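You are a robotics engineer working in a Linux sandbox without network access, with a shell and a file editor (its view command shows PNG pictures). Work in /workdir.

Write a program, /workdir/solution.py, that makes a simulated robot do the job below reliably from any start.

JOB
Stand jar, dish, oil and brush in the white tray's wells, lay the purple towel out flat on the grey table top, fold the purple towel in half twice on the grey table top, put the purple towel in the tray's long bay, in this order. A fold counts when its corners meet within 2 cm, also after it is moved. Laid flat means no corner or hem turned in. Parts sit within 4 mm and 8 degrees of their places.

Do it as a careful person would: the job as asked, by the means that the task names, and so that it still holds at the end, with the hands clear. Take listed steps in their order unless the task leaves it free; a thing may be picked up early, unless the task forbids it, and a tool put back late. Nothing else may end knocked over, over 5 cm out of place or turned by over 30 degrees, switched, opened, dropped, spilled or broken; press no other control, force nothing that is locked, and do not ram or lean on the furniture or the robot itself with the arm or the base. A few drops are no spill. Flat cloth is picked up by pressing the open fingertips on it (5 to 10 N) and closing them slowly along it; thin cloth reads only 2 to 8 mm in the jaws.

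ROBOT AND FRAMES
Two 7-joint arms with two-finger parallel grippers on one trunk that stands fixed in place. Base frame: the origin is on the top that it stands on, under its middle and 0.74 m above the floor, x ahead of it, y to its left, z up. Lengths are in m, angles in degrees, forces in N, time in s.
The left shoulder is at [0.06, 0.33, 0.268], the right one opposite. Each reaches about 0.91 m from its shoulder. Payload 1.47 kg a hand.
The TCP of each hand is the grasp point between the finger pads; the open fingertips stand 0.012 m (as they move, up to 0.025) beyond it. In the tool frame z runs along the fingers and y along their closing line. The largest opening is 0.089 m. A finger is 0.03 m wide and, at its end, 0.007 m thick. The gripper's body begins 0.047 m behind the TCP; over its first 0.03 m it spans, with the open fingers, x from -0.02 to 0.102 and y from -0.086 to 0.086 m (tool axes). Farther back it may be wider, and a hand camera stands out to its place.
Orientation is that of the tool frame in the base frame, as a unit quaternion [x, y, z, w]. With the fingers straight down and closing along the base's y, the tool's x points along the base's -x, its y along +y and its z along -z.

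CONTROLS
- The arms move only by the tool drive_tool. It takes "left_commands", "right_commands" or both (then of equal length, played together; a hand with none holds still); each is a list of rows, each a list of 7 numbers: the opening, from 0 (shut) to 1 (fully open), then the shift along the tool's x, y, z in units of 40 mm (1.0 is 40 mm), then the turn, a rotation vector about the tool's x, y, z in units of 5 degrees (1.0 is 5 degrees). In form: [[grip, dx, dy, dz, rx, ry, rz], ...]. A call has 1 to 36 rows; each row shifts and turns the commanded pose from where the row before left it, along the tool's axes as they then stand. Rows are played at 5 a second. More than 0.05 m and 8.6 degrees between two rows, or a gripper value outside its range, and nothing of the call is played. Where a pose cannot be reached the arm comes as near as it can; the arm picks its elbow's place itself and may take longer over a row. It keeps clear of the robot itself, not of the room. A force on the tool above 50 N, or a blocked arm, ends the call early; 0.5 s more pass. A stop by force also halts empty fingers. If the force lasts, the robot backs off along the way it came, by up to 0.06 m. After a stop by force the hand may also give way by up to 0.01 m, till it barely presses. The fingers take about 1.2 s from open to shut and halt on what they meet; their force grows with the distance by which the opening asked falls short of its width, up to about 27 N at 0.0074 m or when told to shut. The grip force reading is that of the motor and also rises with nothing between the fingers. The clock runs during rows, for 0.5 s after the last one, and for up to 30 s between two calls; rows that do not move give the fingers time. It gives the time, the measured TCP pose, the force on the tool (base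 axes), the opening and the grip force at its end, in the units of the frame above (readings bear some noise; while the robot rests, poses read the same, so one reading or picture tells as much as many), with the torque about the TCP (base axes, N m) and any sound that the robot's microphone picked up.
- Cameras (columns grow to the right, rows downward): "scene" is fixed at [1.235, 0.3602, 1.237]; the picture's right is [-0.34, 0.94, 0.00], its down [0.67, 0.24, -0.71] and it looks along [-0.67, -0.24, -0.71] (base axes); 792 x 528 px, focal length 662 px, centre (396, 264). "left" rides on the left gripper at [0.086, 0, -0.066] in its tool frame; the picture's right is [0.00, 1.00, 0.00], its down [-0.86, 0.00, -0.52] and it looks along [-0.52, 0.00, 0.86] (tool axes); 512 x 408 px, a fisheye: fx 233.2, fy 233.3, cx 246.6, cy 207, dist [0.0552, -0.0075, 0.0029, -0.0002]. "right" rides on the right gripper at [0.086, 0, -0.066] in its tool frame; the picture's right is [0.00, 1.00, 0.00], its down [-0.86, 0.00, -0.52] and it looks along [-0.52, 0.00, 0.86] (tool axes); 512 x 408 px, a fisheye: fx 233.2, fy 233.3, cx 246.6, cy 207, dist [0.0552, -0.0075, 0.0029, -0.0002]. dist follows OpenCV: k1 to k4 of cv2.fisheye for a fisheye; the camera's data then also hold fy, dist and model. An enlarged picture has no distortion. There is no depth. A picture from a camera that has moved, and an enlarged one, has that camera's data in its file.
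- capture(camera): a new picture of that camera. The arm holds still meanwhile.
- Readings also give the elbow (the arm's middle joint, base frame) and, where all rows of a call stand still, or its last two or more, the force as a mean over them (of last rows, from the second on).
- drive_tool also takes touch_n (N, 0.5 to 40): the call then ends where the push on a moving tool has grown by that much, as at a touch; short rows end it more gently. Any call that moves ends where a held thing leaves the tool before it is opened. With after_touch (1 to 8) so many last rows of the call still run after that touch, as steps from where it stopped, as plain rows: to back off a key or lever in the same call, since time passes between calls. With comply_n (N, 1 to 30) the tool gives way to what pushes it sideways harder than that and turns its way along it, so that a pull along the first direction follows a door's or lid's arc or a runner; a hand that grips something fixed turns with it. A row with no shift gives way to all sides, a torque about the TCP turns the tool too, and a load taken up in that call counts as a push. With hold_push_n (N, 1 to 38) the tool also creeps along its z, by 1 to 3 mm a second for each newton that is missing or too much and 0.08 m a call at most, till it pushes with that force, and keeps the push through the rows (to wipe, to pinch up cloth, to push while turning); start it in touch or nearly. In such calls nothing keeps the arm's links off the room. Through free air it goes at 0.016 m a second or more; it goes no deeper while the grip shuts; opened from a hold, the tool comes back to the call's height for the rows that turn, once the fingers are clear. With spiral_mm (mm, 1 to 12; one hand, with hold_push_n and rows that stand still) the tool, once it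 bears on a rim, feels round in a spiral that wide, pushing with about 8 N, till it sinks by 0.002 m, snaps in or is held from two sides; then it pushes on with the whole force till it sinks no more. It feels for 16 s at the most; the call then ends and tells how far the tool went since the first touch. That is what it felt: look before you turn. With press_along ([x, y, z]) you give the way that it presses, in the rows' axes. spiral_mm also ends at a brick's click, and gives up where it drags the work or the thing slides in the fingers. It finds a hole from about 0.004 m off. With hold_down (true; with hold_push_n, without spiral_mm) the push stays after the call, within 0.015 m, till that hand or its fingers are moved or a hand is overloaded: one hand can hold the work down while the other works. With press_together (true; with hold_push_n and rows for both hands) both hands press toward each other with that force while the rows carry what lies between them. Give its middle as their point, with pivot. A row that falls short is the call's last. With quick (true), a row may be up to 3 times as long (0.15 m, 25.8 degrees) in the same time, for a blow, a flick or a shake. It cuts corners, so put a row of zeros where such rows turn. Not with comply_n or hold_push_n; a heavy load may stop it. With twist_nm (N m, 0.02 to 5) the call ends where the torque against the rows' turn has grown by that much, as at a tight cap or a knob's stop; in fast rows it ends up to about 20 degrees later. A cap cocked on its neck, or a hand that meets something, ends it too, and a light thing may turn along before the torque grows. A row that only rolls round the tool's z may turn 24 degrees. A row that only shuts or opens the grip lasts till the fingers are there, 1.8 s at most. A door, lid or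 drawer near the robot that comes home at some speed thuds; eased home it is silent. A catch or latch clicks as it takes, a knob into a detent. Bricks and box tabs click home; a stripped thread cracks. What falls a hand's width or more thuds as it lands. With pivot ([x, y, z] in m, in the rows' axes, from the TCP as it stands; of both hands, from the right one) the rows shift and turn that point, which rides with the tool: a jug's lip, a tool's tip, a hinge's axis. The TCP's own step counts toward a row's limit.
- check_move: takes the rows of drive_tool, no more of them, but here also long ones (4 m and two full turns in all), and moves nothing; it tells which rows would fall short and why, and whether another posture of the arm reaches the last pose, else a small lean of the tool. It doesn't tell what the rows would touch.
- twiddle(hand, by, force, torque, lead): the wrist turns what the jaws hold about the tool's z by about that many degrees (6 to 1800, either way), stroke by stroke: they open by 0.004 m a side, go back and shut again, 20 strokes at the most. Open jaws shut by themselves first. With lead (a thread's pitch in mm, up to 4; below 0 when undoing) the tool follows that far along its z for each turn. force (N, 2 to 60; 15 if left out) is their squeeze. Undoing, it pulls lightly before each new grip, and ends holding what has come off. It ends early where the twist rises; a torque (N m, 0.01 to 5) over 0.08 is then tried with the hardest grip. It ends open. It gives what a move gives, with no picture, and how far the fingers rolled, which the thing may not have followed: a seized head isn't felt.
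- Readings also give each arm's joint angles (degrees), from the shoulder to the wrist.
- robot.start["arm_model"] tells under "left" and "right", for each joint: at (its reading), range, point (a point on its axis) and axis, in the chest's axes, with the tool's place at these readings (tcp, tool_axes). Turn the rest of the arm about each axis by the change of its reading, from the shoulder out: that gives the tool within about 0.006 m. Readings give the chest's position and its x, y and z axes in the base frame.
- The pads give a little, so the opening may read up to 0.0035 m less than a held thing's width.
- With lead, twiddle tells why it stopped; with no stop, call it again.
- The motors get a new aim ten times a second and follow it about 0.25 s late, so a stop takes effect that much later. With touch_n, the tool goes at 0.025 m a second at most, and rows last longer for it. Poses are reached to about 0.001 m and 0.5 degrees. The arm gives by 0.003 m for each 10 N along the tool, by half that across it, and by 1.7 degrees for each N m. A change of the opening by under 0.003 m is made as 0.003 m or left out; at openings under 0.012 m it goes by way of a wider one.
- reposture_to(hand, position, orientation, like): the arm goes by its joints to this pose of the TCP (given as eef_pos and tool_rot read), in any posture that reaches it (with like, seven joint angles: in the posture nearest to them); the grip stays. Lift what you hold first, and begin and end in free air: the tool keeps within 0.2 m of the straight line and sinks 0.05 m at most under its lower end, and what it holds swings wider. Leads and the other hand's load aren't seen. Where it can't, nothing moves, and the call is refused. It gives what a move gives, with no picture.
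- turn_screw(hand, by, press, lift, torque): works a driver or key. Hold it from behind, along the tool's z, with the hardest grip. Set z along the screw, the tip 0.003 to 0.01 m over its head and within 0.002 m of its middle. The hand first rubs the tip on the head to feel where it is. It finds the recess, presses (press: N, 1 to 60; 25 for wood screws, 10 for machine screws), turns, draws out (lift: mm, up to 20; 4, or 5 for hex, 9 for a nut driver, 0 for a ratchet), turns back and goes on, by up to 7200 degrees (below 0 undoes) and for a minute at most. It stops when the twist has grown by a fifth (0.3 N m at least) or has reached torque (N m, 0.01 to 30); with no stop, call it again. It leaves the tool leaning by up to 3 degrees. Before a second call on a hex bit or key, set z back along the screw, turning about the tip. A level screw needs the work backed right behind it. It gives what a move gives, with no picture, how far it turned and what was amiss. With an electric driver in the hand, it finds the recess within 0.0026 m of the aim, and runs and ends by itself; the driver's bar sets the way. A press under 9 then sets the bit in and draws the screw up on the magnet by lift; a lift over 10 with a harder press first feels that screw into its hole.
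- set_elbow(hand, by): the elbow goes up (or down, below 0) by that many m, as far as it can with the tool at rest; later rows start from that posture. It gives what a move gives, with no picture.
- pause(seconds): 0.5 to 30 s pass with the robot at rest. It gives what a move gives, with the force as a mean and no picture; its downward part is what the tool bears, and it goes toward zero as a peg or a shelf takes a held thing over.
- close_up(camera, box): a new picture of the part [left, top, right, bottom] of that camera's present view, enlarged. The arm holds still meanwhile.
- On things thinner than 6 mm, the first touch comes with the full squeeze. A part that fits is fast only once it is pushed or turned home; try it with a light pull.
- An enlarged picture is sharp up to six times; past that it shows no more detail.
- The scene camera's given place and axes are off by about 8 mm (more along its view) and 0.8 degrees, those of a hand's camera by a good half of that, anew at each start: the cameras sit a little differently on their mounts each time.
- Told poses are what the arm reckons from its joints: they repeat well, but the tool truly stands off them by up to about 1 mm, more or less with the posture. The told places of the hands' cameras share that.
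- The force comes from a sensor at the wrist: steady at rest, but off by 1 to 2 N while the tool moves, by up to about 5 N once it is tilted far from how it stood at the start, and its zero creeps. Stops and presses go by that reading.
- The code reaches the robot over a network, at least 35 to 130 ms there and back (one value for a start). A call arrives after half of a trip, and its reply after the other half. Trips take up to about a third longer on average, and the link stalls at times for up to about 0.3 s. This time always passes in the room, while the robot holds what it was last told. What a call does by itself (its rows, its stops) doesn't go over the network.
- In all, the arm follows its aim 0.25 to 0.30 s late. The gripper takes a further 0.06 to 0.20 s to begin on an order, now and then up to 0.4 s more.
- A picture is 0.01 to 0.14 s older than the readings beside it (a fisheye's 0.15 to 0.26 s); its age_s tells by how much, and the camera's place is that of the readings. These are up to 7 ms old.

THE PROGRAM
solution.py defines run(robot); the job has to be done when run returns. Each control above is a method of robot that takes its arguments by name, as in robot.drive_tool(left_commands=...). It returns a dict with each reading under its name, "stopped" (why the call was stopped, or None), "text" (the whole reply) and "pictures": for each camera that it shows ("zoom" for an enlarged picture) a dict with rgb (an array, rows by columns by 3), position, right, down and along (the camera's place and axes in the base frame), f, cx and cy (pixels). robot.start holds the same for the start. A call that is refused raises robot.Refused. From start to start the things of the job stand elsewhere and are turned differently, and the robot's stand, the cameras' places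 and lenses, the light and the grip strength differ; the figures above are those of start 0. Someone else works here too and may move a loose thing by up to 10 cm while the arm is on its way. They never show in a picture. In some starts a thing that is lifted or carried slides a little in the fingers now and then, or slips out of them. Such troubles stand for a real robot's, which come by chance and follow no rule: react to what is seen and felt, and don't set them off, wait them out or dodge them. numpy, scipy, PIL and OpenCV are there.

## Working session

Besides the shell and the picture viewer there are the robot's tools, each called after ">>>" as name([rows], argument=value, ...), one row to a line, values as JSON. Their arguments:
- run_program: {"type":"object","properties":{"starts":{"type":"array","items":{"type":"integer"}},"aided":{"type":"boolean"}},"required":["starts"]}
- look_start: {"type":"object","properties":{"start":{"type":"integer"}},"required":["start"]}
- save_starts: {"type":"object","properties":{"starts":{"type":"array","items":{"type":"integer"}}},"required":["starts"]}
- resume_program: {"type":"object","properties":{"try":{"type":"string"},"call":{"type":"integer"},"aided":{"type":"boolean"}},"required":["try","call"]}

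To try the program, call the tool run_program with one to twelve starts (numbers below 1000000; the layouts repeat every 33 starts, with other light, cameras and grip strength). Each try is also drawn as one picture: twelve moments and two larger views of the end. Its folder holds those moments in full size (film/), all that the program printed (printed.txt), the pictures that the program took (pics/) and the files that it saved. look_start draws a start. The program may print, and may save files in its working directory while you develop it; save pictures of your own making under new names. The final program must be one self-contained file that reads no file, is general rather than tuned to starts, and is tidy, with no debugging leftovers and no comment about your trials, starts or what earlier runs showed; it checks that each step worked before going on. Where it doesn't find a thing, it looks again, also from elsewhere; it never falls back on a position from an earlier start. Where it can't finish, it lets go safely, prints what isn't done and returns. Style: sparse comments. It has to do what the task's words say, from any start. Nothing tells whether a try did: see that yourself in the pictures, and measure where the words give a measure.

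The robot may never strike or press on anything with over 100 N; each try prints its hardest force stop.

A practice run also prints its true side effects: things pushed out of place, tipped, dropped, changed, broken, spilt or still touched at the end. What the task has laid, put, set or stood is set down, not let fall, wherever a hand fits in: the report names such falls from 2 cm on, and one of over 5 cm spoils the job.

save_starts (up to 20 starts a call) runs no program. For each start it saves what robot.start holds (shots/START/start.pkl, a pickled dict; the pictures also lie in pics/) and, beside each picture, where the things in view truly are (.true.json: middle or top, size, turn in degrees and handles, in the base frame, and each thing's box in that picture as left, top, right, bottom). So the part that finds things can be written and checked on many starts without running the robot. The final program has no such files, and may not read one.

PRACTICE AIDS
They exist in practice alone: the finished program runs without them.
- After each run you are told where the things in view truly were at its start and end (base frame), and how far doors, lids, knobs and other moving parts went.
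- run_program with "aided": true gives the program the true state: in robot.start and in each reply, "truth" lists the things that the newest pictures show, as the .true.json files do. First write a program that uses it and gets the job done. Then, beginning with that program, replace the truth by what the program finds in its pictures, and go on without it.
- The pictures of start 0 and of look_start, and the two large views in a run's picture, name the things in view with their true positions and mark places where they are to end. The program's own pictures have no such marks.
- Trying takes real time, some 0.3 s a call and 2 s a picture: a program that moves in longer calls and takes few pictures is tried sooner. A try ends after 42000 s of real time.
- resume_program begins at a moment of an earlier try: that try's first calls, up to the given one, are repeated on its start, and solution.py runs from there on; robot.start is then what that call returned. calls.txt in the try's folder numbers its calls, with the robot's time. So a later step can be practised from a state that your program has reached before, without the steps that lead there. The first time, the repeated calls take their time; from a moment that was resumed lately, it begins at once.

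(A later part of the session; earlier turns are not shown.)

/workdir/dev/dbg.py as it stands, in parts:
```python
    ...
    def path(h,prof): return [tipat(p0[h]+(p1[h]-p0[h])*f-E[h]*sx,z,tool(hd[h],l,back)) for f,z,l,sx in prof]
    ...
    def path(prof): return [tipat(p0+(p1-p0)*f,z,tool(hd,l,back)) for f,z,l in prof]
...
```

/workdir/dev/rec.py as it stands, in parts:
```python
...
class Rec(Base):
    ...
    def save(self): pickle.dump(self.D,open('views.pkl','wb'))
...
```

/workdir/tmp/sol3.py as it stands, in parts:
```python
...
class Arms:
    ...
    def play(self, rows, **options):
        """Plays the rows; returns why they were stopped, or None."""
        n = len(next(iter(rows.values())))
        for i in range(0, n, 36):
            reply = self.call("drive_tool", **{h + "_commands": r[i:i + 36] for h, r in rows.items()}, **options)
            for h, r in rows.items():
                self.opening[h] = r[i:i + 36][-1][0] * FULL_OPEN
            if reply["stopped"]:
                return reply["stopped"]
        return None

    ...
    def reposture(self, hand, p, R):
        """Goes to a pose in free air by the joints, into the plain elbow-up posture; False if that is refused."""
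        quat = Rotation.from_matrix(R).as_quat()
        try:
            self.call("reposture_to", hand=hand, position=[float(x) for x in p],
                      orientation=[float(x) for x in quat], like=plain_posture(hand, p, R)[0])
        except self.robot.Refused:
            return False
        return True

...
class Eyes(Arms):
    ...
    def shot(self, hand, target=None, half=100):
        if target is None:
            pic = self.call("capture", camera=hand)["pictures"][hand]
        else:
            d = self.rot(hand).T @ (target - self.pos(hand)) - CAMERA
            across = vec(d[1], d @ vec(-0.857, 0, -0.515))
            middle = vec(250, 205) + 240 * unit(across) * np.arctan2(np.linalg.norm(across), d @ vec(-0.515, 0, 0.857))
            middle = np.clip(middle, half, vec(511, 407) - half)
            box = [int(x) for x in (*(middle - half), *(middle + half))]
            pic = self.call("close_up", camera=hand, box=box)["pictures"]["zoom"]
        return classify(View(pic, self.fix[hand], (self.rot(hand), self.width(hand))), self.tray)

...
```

```bash
cd /workdir && for d in runs/083_*; do echo "== $d"; grep -iE "left the|leaves|slip|thud|drop|stopp|refus" $d/calls.txt | cut -c1-220 | grep -viE "touch" | head -12; done; sed -n 1190,1420p solution.py
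```

```text
== runs/083_start2033
== runs/083_start2035
== runs/083_start2036
== runs/083_start2038
== runs/083_start2039
== runs/083_start2041
== runs/083_start2042
== runs/083_start2043
== runs/083_start2044
== runs/083_start2060
== runs/083_start2073
== runs/083_start2106

SEARCH_ROUND = [("right", vec(0.26, -0.38)), ("right", vec(0.5, -0.36)), ("right", vec(0.3, -0.06)),
                ("left", vec(0.52, 0.05)), ("left", vec(0.28, 0.3)), ("left", vec(0.52, 0.38)),
                ("right", vec(0.05, -0.56)), ("left", vec(0.08, 0.03))]
WELL_DEPTH = 0.013
OVER_BAY = 0.075  # takes a load in from the table's edge on its way to a well
SEEN = 0.0


class WellWork(TrayWork):
    def __init__(self, robot):
        super().__init__(robot)
        self.room = Room()
        self.put_backs = 0

    def loose(self):
        return [self.room.things[name] for name in self.empty_wells]

    def survey(self, hand, xy):
        """Looks at a part of the table from three sides and notes the loose things there."""
        r = max(np.linalg.norm(xy[:2] - SHOULDER[hand]), 0.29)
        swing, inward = 6.6 / r, -np.sign(SHOULDER[hand][1])
        middle = inward * min(inward * radial(hand, xy), 82 - swing)
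        views = [self.look(hand, SHOULDER[hand] + r * way(out), 0.25, out, at(xy, 0.02), 140)
                 for out in (middle + swing, middle, middle - swing)]
        self.room.learn(views)
        for thing in self.loose():
            known = [t for t in self.room.things.values() if t.views is views or t.name not in self.empty_wells]
            foot, axis, fit = thing.search(views, known)
            if fit > SEEN and np.linalg.norm(foot[:2] - xy[:2]) < 0.2:
                thing.foot, thing.axis, thing.views = foot, axis, views

    def find(self, thing):
        near = [] if thing.foot is None else [(nearer_hand(thing.foot), thing.middle)]
        thing.views = []
        for hand, xy in near + SEARCH_ROUND:
            self.survey(hand, xy)
            if thing.views:
                return
        raise Failed(f"the {thing.name} is nowhere to be seen")

    def still_there(self, hand, thing):
        """Looks at a thing from where the hand is; sharpens its pose, or forgets it if it is not there."""
        view = self.shot(hand, thing.middle, 110)
        if thing.shown(view) < 0.8:
            return True
        rest = thing.lowest(thing.foot, thing.axis)
        foot, axis, _ = thing.refine(thing.views[:3] + [view], thing.foot, thing.axis, (rest, rest), 0.003,
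                                     upright=abs(thing.axis[2]) == 1)
        if thing.match([view], foot[None], axis[None])[0] < SEEN - 0.15:
            if thing.doubted is not None and np.linalg.norm(thing.doubted - thing.foot) < 0.006:
                return True
            thing.views, thing.doubted = [], thing.foot
            return False
        thing.foot, thing.axis, thing.views = foot, axis, thing.views[:3] + [view]
        return True

    def approach(self, grip):
        self.use(grip.hand)
        self.travel(grip.hand, grip.p + UP * HOVER, grip.R, max(grip.opening, 0.07), clear=grip.p[2] + HOVER + 0.04)
        return self.still_there(grip.hand, grip.thing)

    def shut_on(self, grip):
        """Comes down from above and closes; tells whether the fingers have the thing."""
        hand, thing = grip.hand, grip.thing
        self.go(hand, at(grip.p, self.pos(hand)[2]), grip.R, grip.opening)
        if self.pos(hand)[2] > grip.p[2] + 0.003 and self.go(hand, grip.p, grip.R, touch_n=3):
            if self.pos(hand)[2] > grip.p[2] + 0.005:
                return False
            self.go(hand, self.pos(hand) + UP * 0.002)
        width = GRIP_BANDS[thing.name][2]
        self.fingers({hand: width - 0.002}, steps=4)
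        self.fingers({hand: 0}, rest=1)
        if thing.squat and abs(self.width(hand) - thing.height) < 0.002:
            thing.fell, thing.upright_bonus = True, -SURELY
            return False
        return width - 0.005 < self.width(hand) < 2 * thing.radius + 0.004

    def let_go(self, hand, opening, rise=HOVER):
        self.opening[hand] = self.width(hand)
        self.fingers({hand: max(opening, self.width(hand))}, steps=3, rest=1)
        if rise:
            self.go(hand, self.pos(hand) + UP * rise, speed=0.12)

    def give_up_grip(self, grip):
        self.let_go(grip.hand, grip.opening)
        grip.thing.views = []

    def carry(self, grip, p, R, inward=0.0):
        """Lifts the held thing just clear of what is in the way and brings it over a pose; False if it is lost."""
        hand, thing, start = grip.hand, grip.thing, self.pos(grip.hand)
        load = np.vstack([HAND_BODY, finger_points(grip.opening), (thing.points() - grip.p) @ grip.R])
        poses = [(start, grip.R)] + best_arc(hand, (start, grip.R), (p, R), inward)[0]
        lifts = []
        for q, S in poses:
            for lift in np.arange(0.02, 0.115, 0.005):
                swept = q + UP * lift + load @ S.T
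                if min(self.room.gaps(swept, thing)) > 0.014 and self.room.above_floor(swept) > 0.011:
                    break
            lifts.append(lift)
        path = [(q + UP * lift, S) for (q, S), lift in zip(poses, ndimage.maximum_filter1d(lifts, 3))]
        stopped = self.follow({hand: path[:1]}, 0.1) or self.follow({hand: path[1:]}, 0.15)
        if self.width(hand) < GRIP_BANDS[thing.name][2] - 0.005:
            thing.foot, thing.axis, thing.fell = at(self.pos(hand), 0), UP, True
            thing.upright_bonus = 0.055 if over_tray(self.tray, thing.foot) else 0.015
            return False
        if stopped:
            self.settle(hand, p + UP * 0.14, R)
        return True

    def lower(self, hand, p, R):
        self.go(hand, p + UP * 0.02, R, speed=0.12)
        if not self.go(hand, p + UP * 0.008, R, touch_n=2):
            self.go(hand, p - UP * 0.008, R, speed=0.012, touch_n=2)

    def fetch(self, grip):
        """Brings a thing to the middle of the table: stood up, or else laid so that it can be stood up."""
        hand, thing = grip.hand, grip.thing
        try:
            if not self.approach(grip):
                return
            grip = plan_grip(self.room, hand, thing, near=grip) or grip
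        finally:
            thing.tried.append(grip)
        p, R, foot, axis = plan_place(self.room, grip, grip.over_foot > 0.003)
        if not (self.shut_on(grip) and self.carry(grip, p, R)):
            return self.give_up_grip(grip)
        self.lower(hand, p, R)
        self.let_go(hand, grip.opening)
        thing.foot, thing.axis, thing.views, thing.staged = foot, axis, [], axis[2] == 1
        thing.upright_bonus = SURELY * thing.staged

    def nudge(self, thing):
        hand = nearer_hand(thing.foot)
        a, b, R = plan_nudge(self.room, hand, thing)
        self.use(hand)
        self.travel(hand, a + UP * 0.07, R, 0)
        if not self.go(hand, a, R, touch_n=3):
            self.go(hand, b, R, speed=0.015, touch_n=4)
        self.follow({hand: [(self.pos(hand) + UP * 0.06, R), (self.pos(hand) + UP * 0.12, R, FULL_OPEN)]}, 0.12)
        thing.views = []

    def feel_top(self, thing):
        """A corner of the fingertips feels whether a standing vessel has its opening at the top."""
        heading = radial("left", thing.foot)
        if not self.approach(Grip("left", thing, thing.foot + UP * SEAT_GRIP[thing.name], tool(heading), FULL_OPEN)):
            return
        R = tool(heading, 35, heading)
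        brim = thing.foot + UP * thing.height - R @ vec(-0.015, 0, tip_reach(0))
        self.follow({"left": [(brim + UP * 0.06, R, 0), (brim + UP * 0.015, R)]}, 0.1)
        self.go("left", brim - UP * 0.007, R, speed=0.012, touch_n=2)
        sunk = brim[2] - self.pos("left")[2]
        self.follow({"left": [(brim + UP * 0.05, R), (brim + UP * 0.11, tool(heading), FULL_OPEN)]}, 0.1)
        if sunk < -0.003:
            thing.views, thing.upright_bonus = [], -SURELY
        elif self.still_there("left", thing):
            thing.fell = False
            if sunk < 0.004:
                thing.foot, thing.axis = thing.foot + UP * thing.height, -UP

    def check_wells(self):
        """Measures the tray from opposite sides, so that the camera's own error cancels, and notes what sits in it."""
        for attempt in range(3):
            row = on_tray(self.tray, (0, WELLS["jar"][1]))
            views = [self.look("left", row, 0.16, self.tray[2] + side, at(row, PLATE_TOP), 130) for side in (90, -90)]
            pose, _, met = fit_tray(views, self.tray, self.empty_wells)
            if met > 0.2:
                self.tray = pose if self.empty_wells else self.tray
                empty = [name for name, thing in self.room.things.items()
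                         if name in self.empty_wells or not (thing.sits(views, pose) or thing.sits(views, self.tray))]
                if empty == self.empty_wells or attempt:
                    self.empty_wells = empty
                    return
            self.find_tray()
        raise Failed("the wells are not where the tray's outline puts them")

    def seat(self, thing):
        """Takes a standing thing from above, centres it by two grips crosswise and lowers it into its well."""
        hand, height = "left", SEAT_GRIP[thing.name]
        self.check_wells()
        if np.linalg.norm(self.tray[:2] - TRAY_TO_FILL[:2]) > 0.04 or abs(self.tray[2]) > 15:
            self.move_tray(TRAY_TO_FILL)
            return
        opening = min(2 * thing.radius + 0.022, FULL_OPEN)
        R, across = tool(self.tray[2]), tool(self.tray[2] + 90)
        if not self.approach(Grip(hand, thing, thing.foot + UP * height, across, opening)):
            return
        first, grip = (Grip(hand, thing, thing.foot + UP * height, S, opening) for S in (across, R))
        if not self.shut_on(first):
            return self.give_up_grip(first)
        self.let_go(hand, opening, 0)
        well = at(on_tray(self.tray, WELLS[thing.name][:2]), PLATE_TOP)
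        brim, depth = well + UP * height, min(WELL_DEPTH, height - 0.025)
        if not (self.shut_on(grip) and self.carry(grip, brim - UP * 0.012, R, OVER_BAY)):
            return self.give_up_grip(grip)
        self.call("set_elbow", hand=hand, by=0.1)
        self.go(hand, brim + UP * 0.02, R, speed=0.1)
        if self.put_backs < 3 and tray_agrees(self.shot(hand), self.tray, self.empty_wells[1:]) < 0.5:
            return self.put_back(grip)
        if not self.go(hand, brim + UP * 0.004, R, touch_n=3):
            self.go(hand, brim - UP * (depth + 0.005), R, speed=0.012, touch_n=3)
        if self.pos(hand)[2] > brim[2] - depth + 0.004 and self.width(hand) > 0.01:
            self.fingers({hand: 0}, rest=2, hold_push_n=8, spiral_mm=4)
        self.let_go(hand, 2 * thing.radius + 0.012)
        self.empty_wells.remove(thing.name)
        self.check_wells()

    def put_back(self, grip):
        """The tray is not where it was: sets the held thing down where it came from and looks for the tray."""
        self.put_backs += 1
        here = Grip(grip.hand, grip.thing, grip.p, self.rot(grip.hand), grip.opening)
        if self.carry(here, grip.p, grip.R):
            self.lower(grip.hand, grip.p, grip.R)
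        self.give_up_grip(grip)
        self.find_tray()

    def ready(self, thing):
        """Whether the left hand can take the thing from straight above."""
        if thing.axis[2] < 0.99 or not all(in_reach("left", at(thing.foot, z), tool(-45)) for z in (0.04, 0.19)):
            return False
        around = np.array([thing.foot + at(way(a) * (thing.radius + 0.025), 0.02) for a in range(0, 360, 20)])
        return min(self.room.gaps(around, thing)) > 0.008 and thing.foot[1] > -0.22

    def fill_wells(self):
        for _ in range(40):
            if not self.empty_wells:
                return
            thing = self.loose()[0]
            if not thing.views and not thing.staged:
                self.find(thing)
            thing.staged = False
```

View /workdir/runs/083_start2036/film.png

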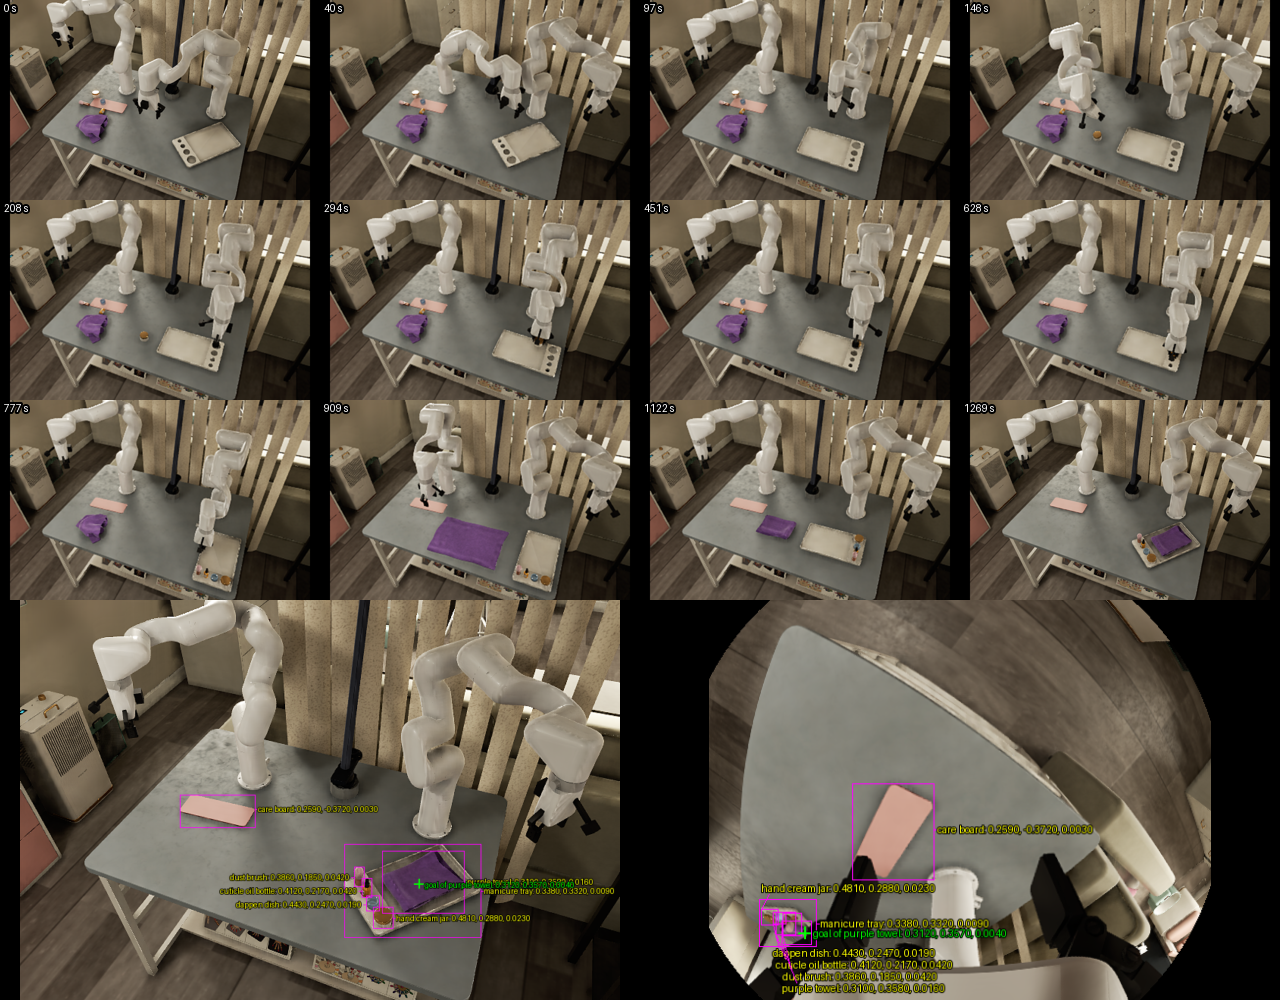

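```bash
cd /workdir && for d in runs/083_*; do echo "$d set_elbow at: $(grep set_elbow $d/calls.txt | awk '{print $1}' | tr '\n' ' ')"; done; ls runs/083_start2036/pics | grep png | tr '\n' ' '; sed -n 1420,1450p solution.py
```

```text
runs/083_start2033 set_elbow at: 93 145 197 274 
runs/083_start2035 set_elbow at: 91 143 195 247 
runs/083_start2036 set_elbow at: 157 242 294 346 398 
runs/083_start2038 set_elbow at: 93 145 197 249 
runs/083_start2039 set_elbow at: 121 173 225 277 
runs/083_start2041 set_elbow at: 93 184 236 313 
runs/083_start2042 set_elbow at: 95 147 199 276 
runs/083_start2043 set_elbow at: 105 186 238 291 
runs/083_start2044 set_elbow at: 92 144 196 248 
runs/083_start2060 set_elbow at: 92 144 196 248 
runs/083_start2073 set_elbow at: 92 145 197 248 
runs/083_start2106 set_elbow at: 92 144 196 248 
000_left.png 000_right.png 000_scene.png 005_left.png 009_left.png 012_left.png 016_left.png 020_left.png 026_right.png 029_right.png 033_right.png 037_right.png 042_left.png 061_left.png 066_zoom.png 069_zoom.png 073_zoom.png 076_zoom.png 096_zoom.png 100_zoom.png 103_zoom.png 123_zoom.png 126_zoom.png 130_zoom.png 133_zoom.png 137_zoom.png 140_zoom.png 160_zoom.png 163_zoom.png 166_zoom.png 169_zoom.png 173_zoom.png 176_zoom.png 191_left.png 204_left.png 207_zoom.png 210_zoom.png 213_zoom.png 217_zoom.png 220_zoom.png 224_left.png 238_left.png 241_zoom.png 244_zoom.png 248_zoom.png 253_zoom.png 256_zoom.png 259_zoom.png 262_zoom.png 266_zoom.png 269_zoom.png 283_left.png 293_zoom.png 296_zoom.png 301_zoom.png 318_zoom.png 321_zoom.png 325_zoom.png 338_left.png 348_zoom.png 351_zoom.png 356_zoom.png 373_zoom.png 377_zoom.png 380_zoom.png 394_left.png 403_zoom.png 406_zoom.png 411_zoom.png 428_zoom.png 431_zoom.png 435_zoom.png 448_left.png 458_zoom.png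 461_zoom.png 465_left.png 479_left.png 484_right.png 487_right.png 490_zoom.png 493_zoom.png 504_right.png 507_right.png 510_zoom.png 513_zoom.png 524_right.png 527_right.png 547_right.png 550_right.png 554_zoom.png 557_zoom.png 563_zoom.png 566_zoom.png 586_right.png 589_right.png 592_zoom.png 595_zoom.png 621_right.png 624_right.png 627_zoom.png 630_zoom.png 633_right.png 636_right.png 639_zoom.png 642_zoom.png 647_left.png 661_left.png 673_left.png 678_right.png 681_right.png 684_zoom.png 687_zoom.png 703_left.png 706_left.png 709_left.png 712_zoom.png 715_zoom.png 719_left.png 733_left.png 745_left.png 749_left.png 752_left.png 755_zoom.png 758_zoom.png 761_zoom.png 764_zoom.png             thing.staged = False
            self.room.survey(self.tray)
            if self.ready(thing):
                (self.feel_top if thing.fell and thing.name in SEE_THROUGH else self.seat)(thing)
                continue
            plans = []
            for other in self.loose():
                if other.views and not self.ready(other) and (not plans or plans[0].score < 18):
                    plans += filter(None, [plan_grip(self.room, nearer_hand(other.foot), other)])
            if plans:
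                self.fetch(max(plans, key=lambda g: g.score + 6 * (g.thing is thing)))
            else:
                self.nudge(thing)
        raise Failed("the wells could not be filled")


class TowelWork(WellWork):
    def __init__(self, robot):
        super().__init__(robot)
        self.towel = None

    def outline(self, hand, xy, z, close=False):
        """The towel seen from two sides, so that what stands up from the table shows."""
        height, target = (0.25, at(xy, 0.02)) if close else (0.3, None)
        shifts = sorted((vec(0, -0.07), vec(0, 0.07)), key=lambda s: np.linalg.norm(xy + s - self.pos(hand)[:2]))
        return Shape([self.look(hand, xy + s, height, 0, target, 110) for s in shifts], z)

    def see_towel(self, z=0.004):
        """The whole outline, looked for where the towel was last and then around."""
        places = [vec(0.47, -0.36), LAYOUT, vec(0.4, 0.32), vec(0.22, -0.05)]
        places = places if self.towel is None else [self.towel] + places
```

```bash
cd /workdir && cat > tmp/sheet2.py <<'E'
import sys,glob,os
from PIL import Image,ImageDraw
def sheet(items,out,cols=7,w=256,h=204):
    rows=(len(items)+cols-1)//cols
    S=Image.new('RGB',(cols*w,rows*h))
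    for i,(f,t) in enumerate(items):
        im=Image.open(f).convert('RGB').resize((w,h)); ImageDraw.Draw(im).text((3,3),t,fill=(255,255,0)); S.paste(im,((i%cols)*w,(i//cols)*h))
    S.save(out)
def pick(s,a,b):
    return [(f,f"{s} {os.path.basename(f)}") for f in sorted(glob.glob(f'runs/083_start{s}/pics/*.png')) if a<=int(os.path.basename(f)[:3])<=b]
sheet(pick(2036,96,269),'tmp/s2036.png')
sheet(pick(2041,125,215)[:21]+pick(2043,60,215)[:35],'tmp/s2041.png')
E
python tmp/sheet2.py
```

```text
(no output)
```

View /workdir/tmp/s2036.png

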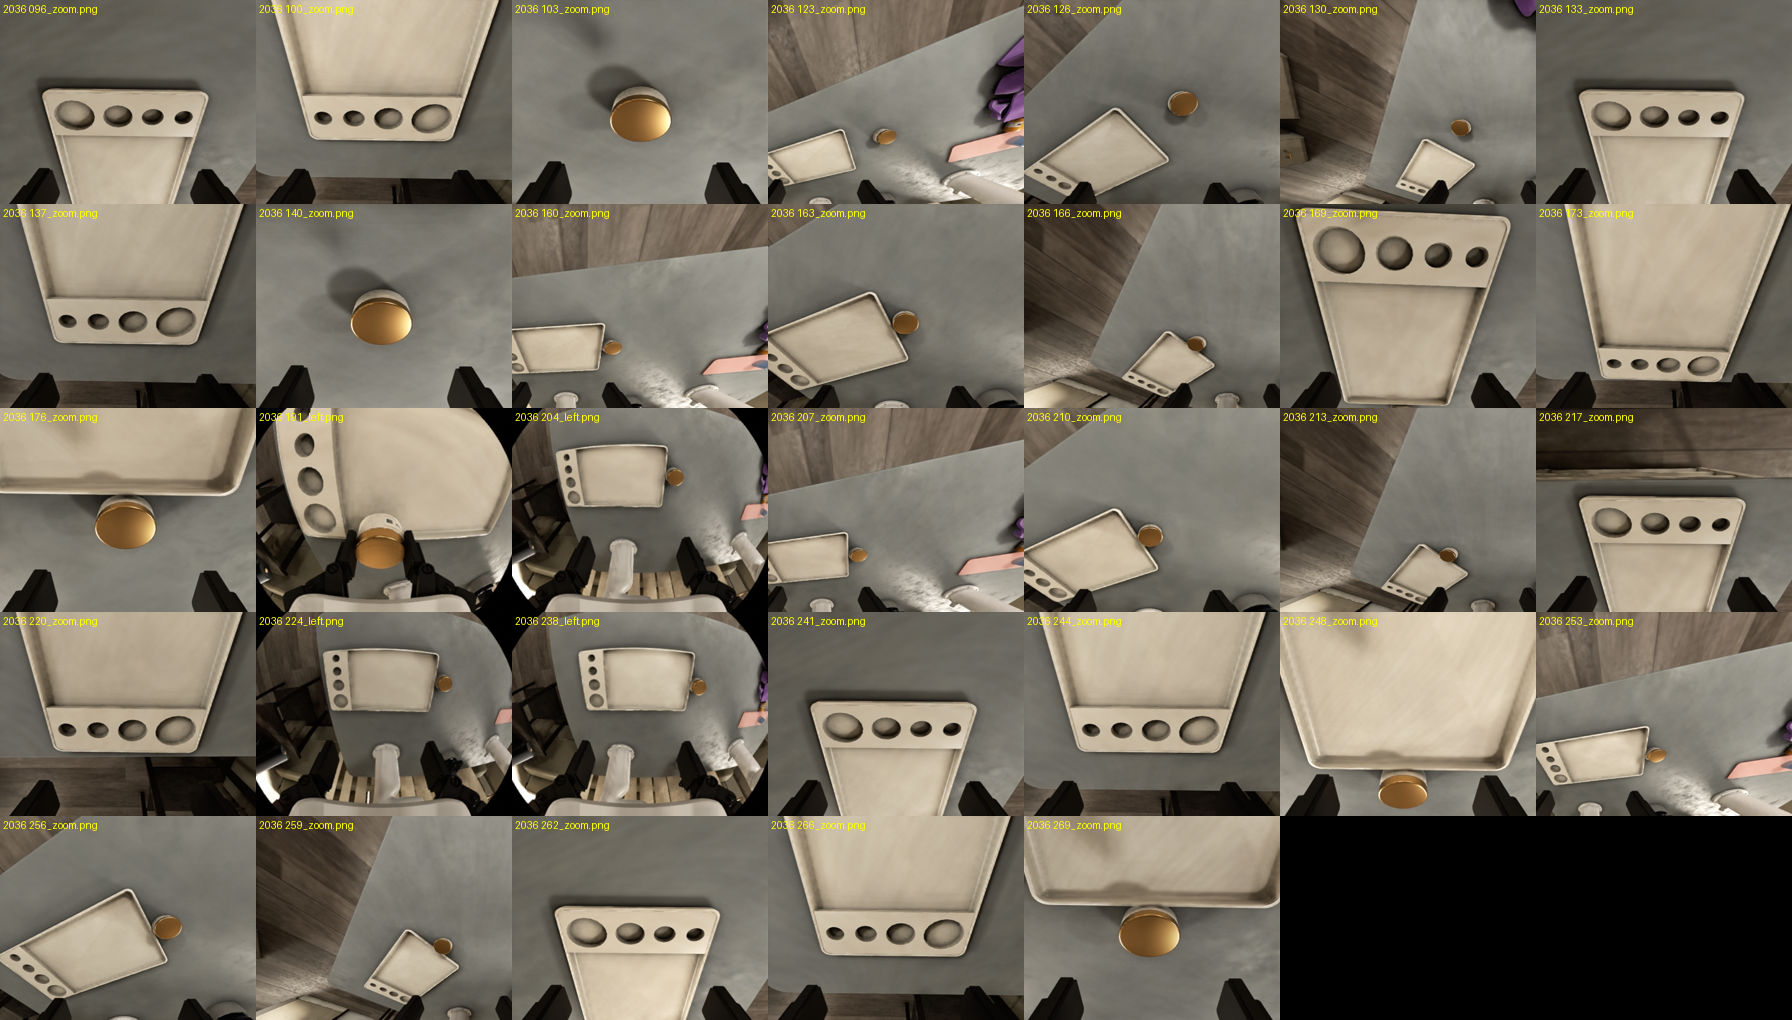

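View /workdir/tmp/s2041.png

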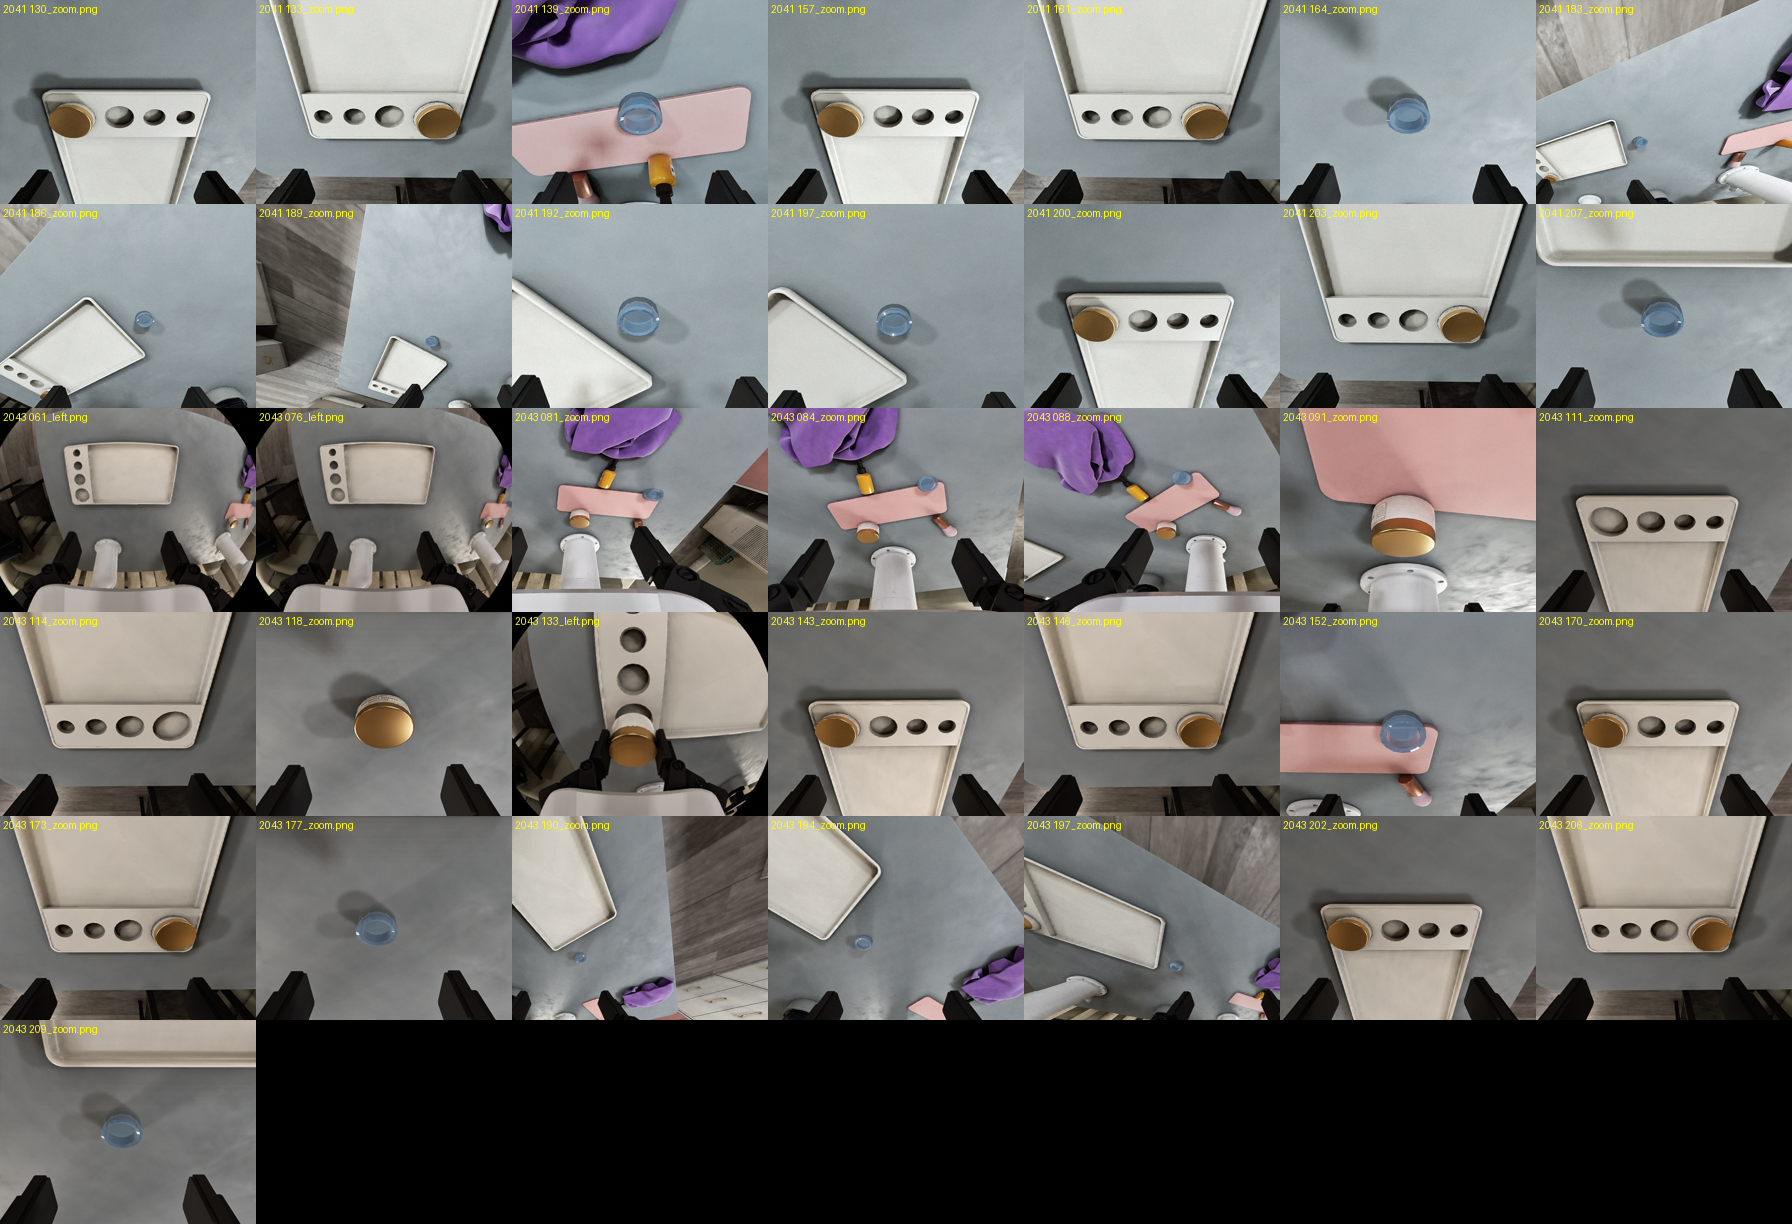

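```bash
cd /workdir && for s in 2035 2033 2039 2041 2042 2043; do echo "== $s"; ls runs/083_start$s/pics | grep png | sed 's/.png//;s/_zoom/z/;s/_left/L/;s/_right/R/' | awk '{n=substr($0,1,3)+0; if(n>55&&n<400) printf "%s ",$0}'; echo; done
cat >> tmp/sheet2.py <<'E'
sheet(pick(2033,238,320)[:14]+pick(2039,60,160)[:14]+pick(2041,282,365)[:14]+pick(2042,240,322)[:14],'tmp/srest.png')
E
python tmp/sheet2.py
```

```text
== 2035
056L 061z 065z 068z 072z 092z 095z 099z 114L 125z 128z 134z 152z 156z 159z 174L 184z 187z 192z 210z 214z 217z 231L 241z 244z 250z 267z 270z 274z 288L 297z 300z 305L 319L 324R 327R 330z 334z 344R 347R 350z 354z 365R 369R 389R 392R 395z 398z 
== 2033
061L 066z 069z 073z 077z 096z 100z 103z 119L 129z 132z 138z 156z 160z 163z 178L 187z 191z 196z 214z 217z 220z 235L 244z 247z 253z 270z 273z 276z 279z 297z 300z 303z 317L 327z 330z 334L 348L 353R 356R 360z 363z 373R 376R 379R 383R 393R 396R 399z 
== 2039
060L 065z 068z 072z 076z 096z 099z 103z 117z 120z 124z 130z 133z 137z 152L 162z 165z 171z 189z 192z 195z 210L 219z 223z 228z 246z 249z 252z 266L 276z 279z 284z 302z 305z 308z 322L 331z 335z 339L 353L 358R 361R 364z 367z 378R 381R 384z 387z 399R 
== 2041
062L 067z 070z 074z 078z 097z 101z 104z 120L 130z 133z 139z 157z 161z 164z 183z 186z 189z 192z 197z 200z 203z 207z 221L 231z 234z 239z 257z 260z 263z 277L 287z 290z 295z 313z 316z 319z 322z 339z 342z 346z 359L 369z 372z 376L 390L 395R 398R 
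== 2042
064L 069z 072z 076z 080z 099z 103z 106z 122L 132z 135z 141z 159z 163z 166z 181L 190z 194z 199z 217z 220z 224z 238L 248z 251z 256z 273z 277z 280z 283z 300z 303z 307z 321L 330z 333z 337L 352L 357R 360R 363z 366z 377R 380R 383z 386z 398R 
== 2043
061L 076L 081z 084z 088z 091z 111z 114z 118z 133L 143z 146z 152z 170z 173z 177z 190z 194z 197z 202z 206z 209z 223L 233z 236z 242z 259z 262z 266z 280L 289z 292z 298z 316z 319z 323z 336L 346z 349z 353L 367L 373R 376R 379z 382z 393R 396R 399z 
```

View /workdir/tmp/srest.png

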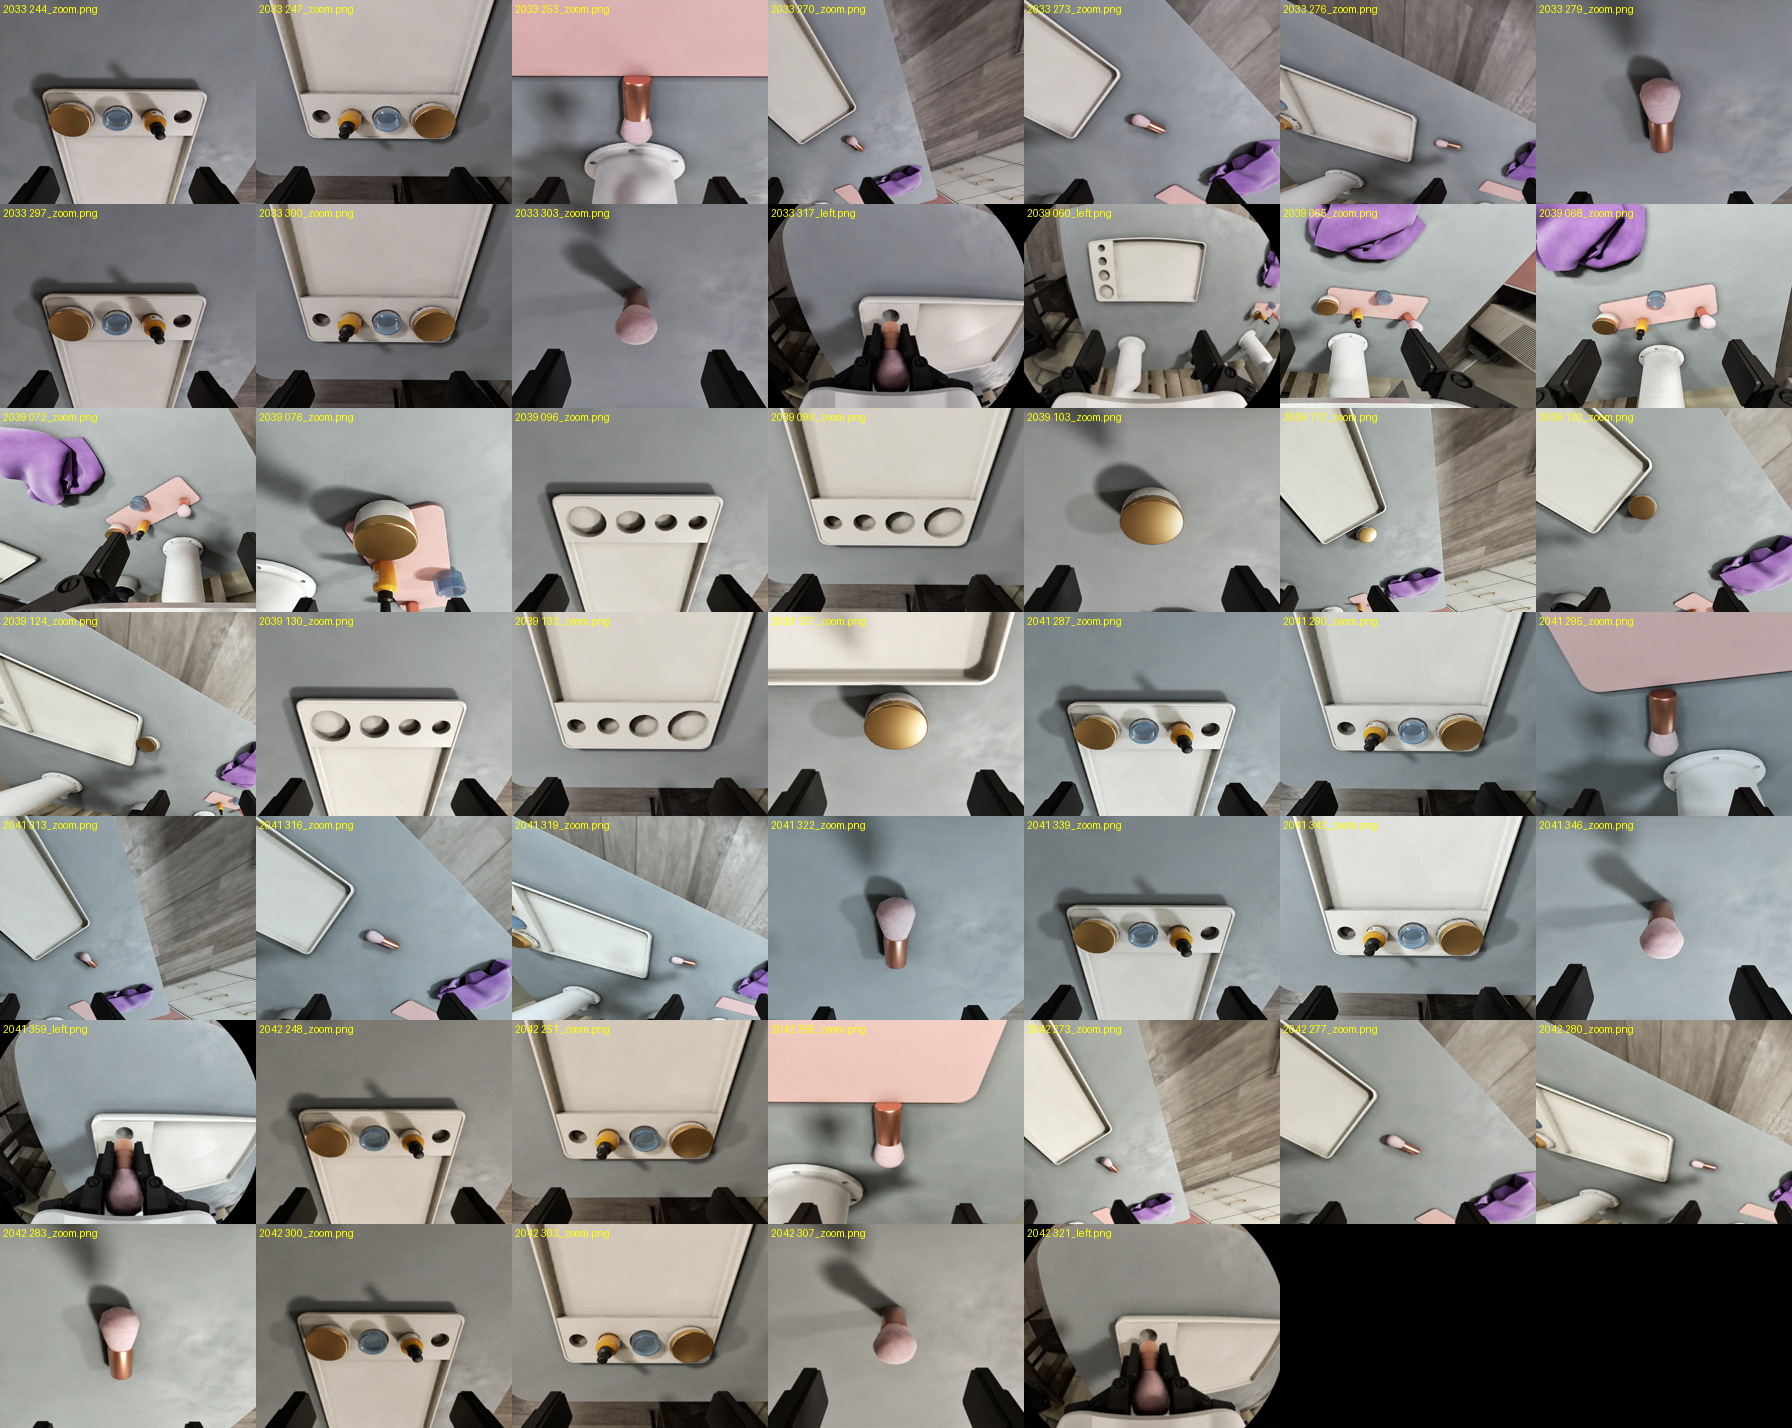

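```bash
cd /workdir && show(){ echo "== $1"; awk -v a=$2 -v b=$3 '$1>=a&&$1<=b{printf "%s:%s(%.1f) ",$1,$4,$2-t}{t=$2}' runs/083_start$1/calls.txt | sed 's/drive_tool/d/g;s/reposture_to/REP/g;s/close_up/ZOOM/g'; echo; }; show 2035 72 94; show 2036 74 160; show 2039 74 104; show 2041 126 152; show 2043 138 168
```

```text
== 2035
72:REP(2.3) 73:d(0.7) 74:ZOOM(0.1) 75:REP(4.6) 76:d(0.8) 77:ZOOM(0.0) 78:REP(5.8) 79:d(1.3) 80:ZOOM(0.0) 81:d(1.1) 82:d(4.2) 83:d(2.4) 84:d(0.9) 85:d(2.2) 86:d(3.2) 87:d(2.7) 88:d(1.0) 89:d(0.8) 90:d(4.2) 91:set_elbow(0.8) 92:d(0.8) 93:capture(0.0) 94:d(1.6) 
== 2036
74:REP(3.2) 75:d(0.8) 76:ZOOM(0.0) 77:REP(4.7) 78:d(0.8) 79:ZOOM(0.1) 80:REP(5.8) 81:d(1.3) 82:ZOOM(0.1) 83:d(1.1) 84:d(4.2) 85:d(1.6) 86:d(1.1) 87:d(2.2) 88:d(3.2) 89:d(1.7) 90:d(1.0) 91:d(1.0) 92:d(1.5) 93:d(2.8) 94:d(1.6) 95:d(1.0) 96:REP(1.6) 97:d(1.3) 98:d(0.8) 99:ZOOM(0.1) 100:REP(1.5) 101:d(0.8) 102:ZOOM(0.1) 103:REP(1.4) 104:d(0.8) 105:ZOOM(0.1) 106:REP(4.8) 107:d(0.8) 108:ZOOM(0.0) 109:REP(4.7) 110:d(0.8) 111:ZOOM(0.0) 112:REP(5.9) 113:d(1.3) 114:ZOOM(0.1) 115:d(1.3) 116:d(4.2) 117:d(2.2) 118:d(1.6) 119:d(2.0) 120:d(3.4) 121:d(2.4) 122:d(1.4) 123:d(0.9) 124:d(2.8) 125:d(2.8) 126:d(1.6) 127:d(1.0) 128:REP(2.1) 129:d(2.2) 130:d(0.8) 131:ZOOM(0.1) 132:REP(1.6) 133:d(0.8) 134:ZOOM(0.1) 135:REP(1.6) 136:d(0.8) 137:ZOOM(0.0) 138:REP(4.4) 139:d(0.8) 140:ZOOM(0.1) 141:REP(4.6) 142:d(0.8) 143:ZOOM(0.1) 144:REP(5.3) 145:d(1.4) 146:ZOOM(0.1) 147:d(1.3) 148:d(4.2) 149:d(1.7) 150:d(1.0) 151:d(2.2) 152:d(3.2) 153:d(2.4) 154:d(1.0) 155:d(0.9) 156:d(3.4) 157:set_elbow(1.0) 158:d(0.8) 159:capture(0.1) 160:d(1.1) 
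== 2039
74:d(1.7) 75:ZOOM(0.1) 76:REP(4.7) 77:d(0.9) 78:ZOOM(0.1) 79:REP(5.8) 80:d(1.4) 81:ZOOM(0.2) 82:d(1.2) 83:d(4.3) 84:d(2.5) 85:d(1.9) 86:d(3.3) 87:d(1.5) 88:d(1.0) 89:REP(3.5) 90:REP(3.2) 91:d(1.4) 92:d(0.9) 93:ZOOM(0.1) 94:REP(2.2) 95:d(1.7) 96:ZOOM(0.1) 97:REP(2.3) 98:d(1.7) 99:ZOOM(0.1) 100:REP(4.5) 101:REP(2.4) 102:d(1.4) 103:d(0.9) 104:ZOOM(0.1) 
== 2041
126:REP(2.3) 127:d(0.8) 128:ZOOM(0.1) 129:REP(4.6) 130:d(0.8) 131:ZOOM(0.1) 132:REP(5.9) 133:d(1.4) 134:ZOOM(0.1) 135:d(1.7) 136:d(4.2) 137:d(1.6) 138:d(1.1) 139:d(2.2) 140:d(3.0) 141:d(2.0) 142:d(1.0) 143:d(1.1) 144:d(1.6) 145:d(2.6) 146:d(1.4) 147:d(1.1) 148:REP(1.5) 149:d(1.3) 150:d(0.8) 151:ZOOM(0.1) 152:REP(1.4) 
== 2043
138:REP(2.3) 139:d(0.8) 140:ZOOM(0.1) 141:REP(4.6) 142:d(0.9) 143:ZOOM(0.1) 144:REP(5.7) 145:d(1.4) 146:ZOOM(0.1) 147:d(1.6) 148:d(4.3) 149:d(2.2) 150:d(1.6) 151:d(2.2) 152:d(1.4) 153:d(1.1) 154:REP(3.4) 155:REP(2.9) 156:d(1.4) 157:d(0.8) 158:ZOOM(0.1) 159:REP(1.4) 160:d(0.8) 161:ZOOM(0.1) 162:REP(1.5) 163:d(0.8) 164:ZOOM(0.1) 165:REP(4.6) 166:REP(2.4) 167:d(1.3) 168:d(0.8) 
```

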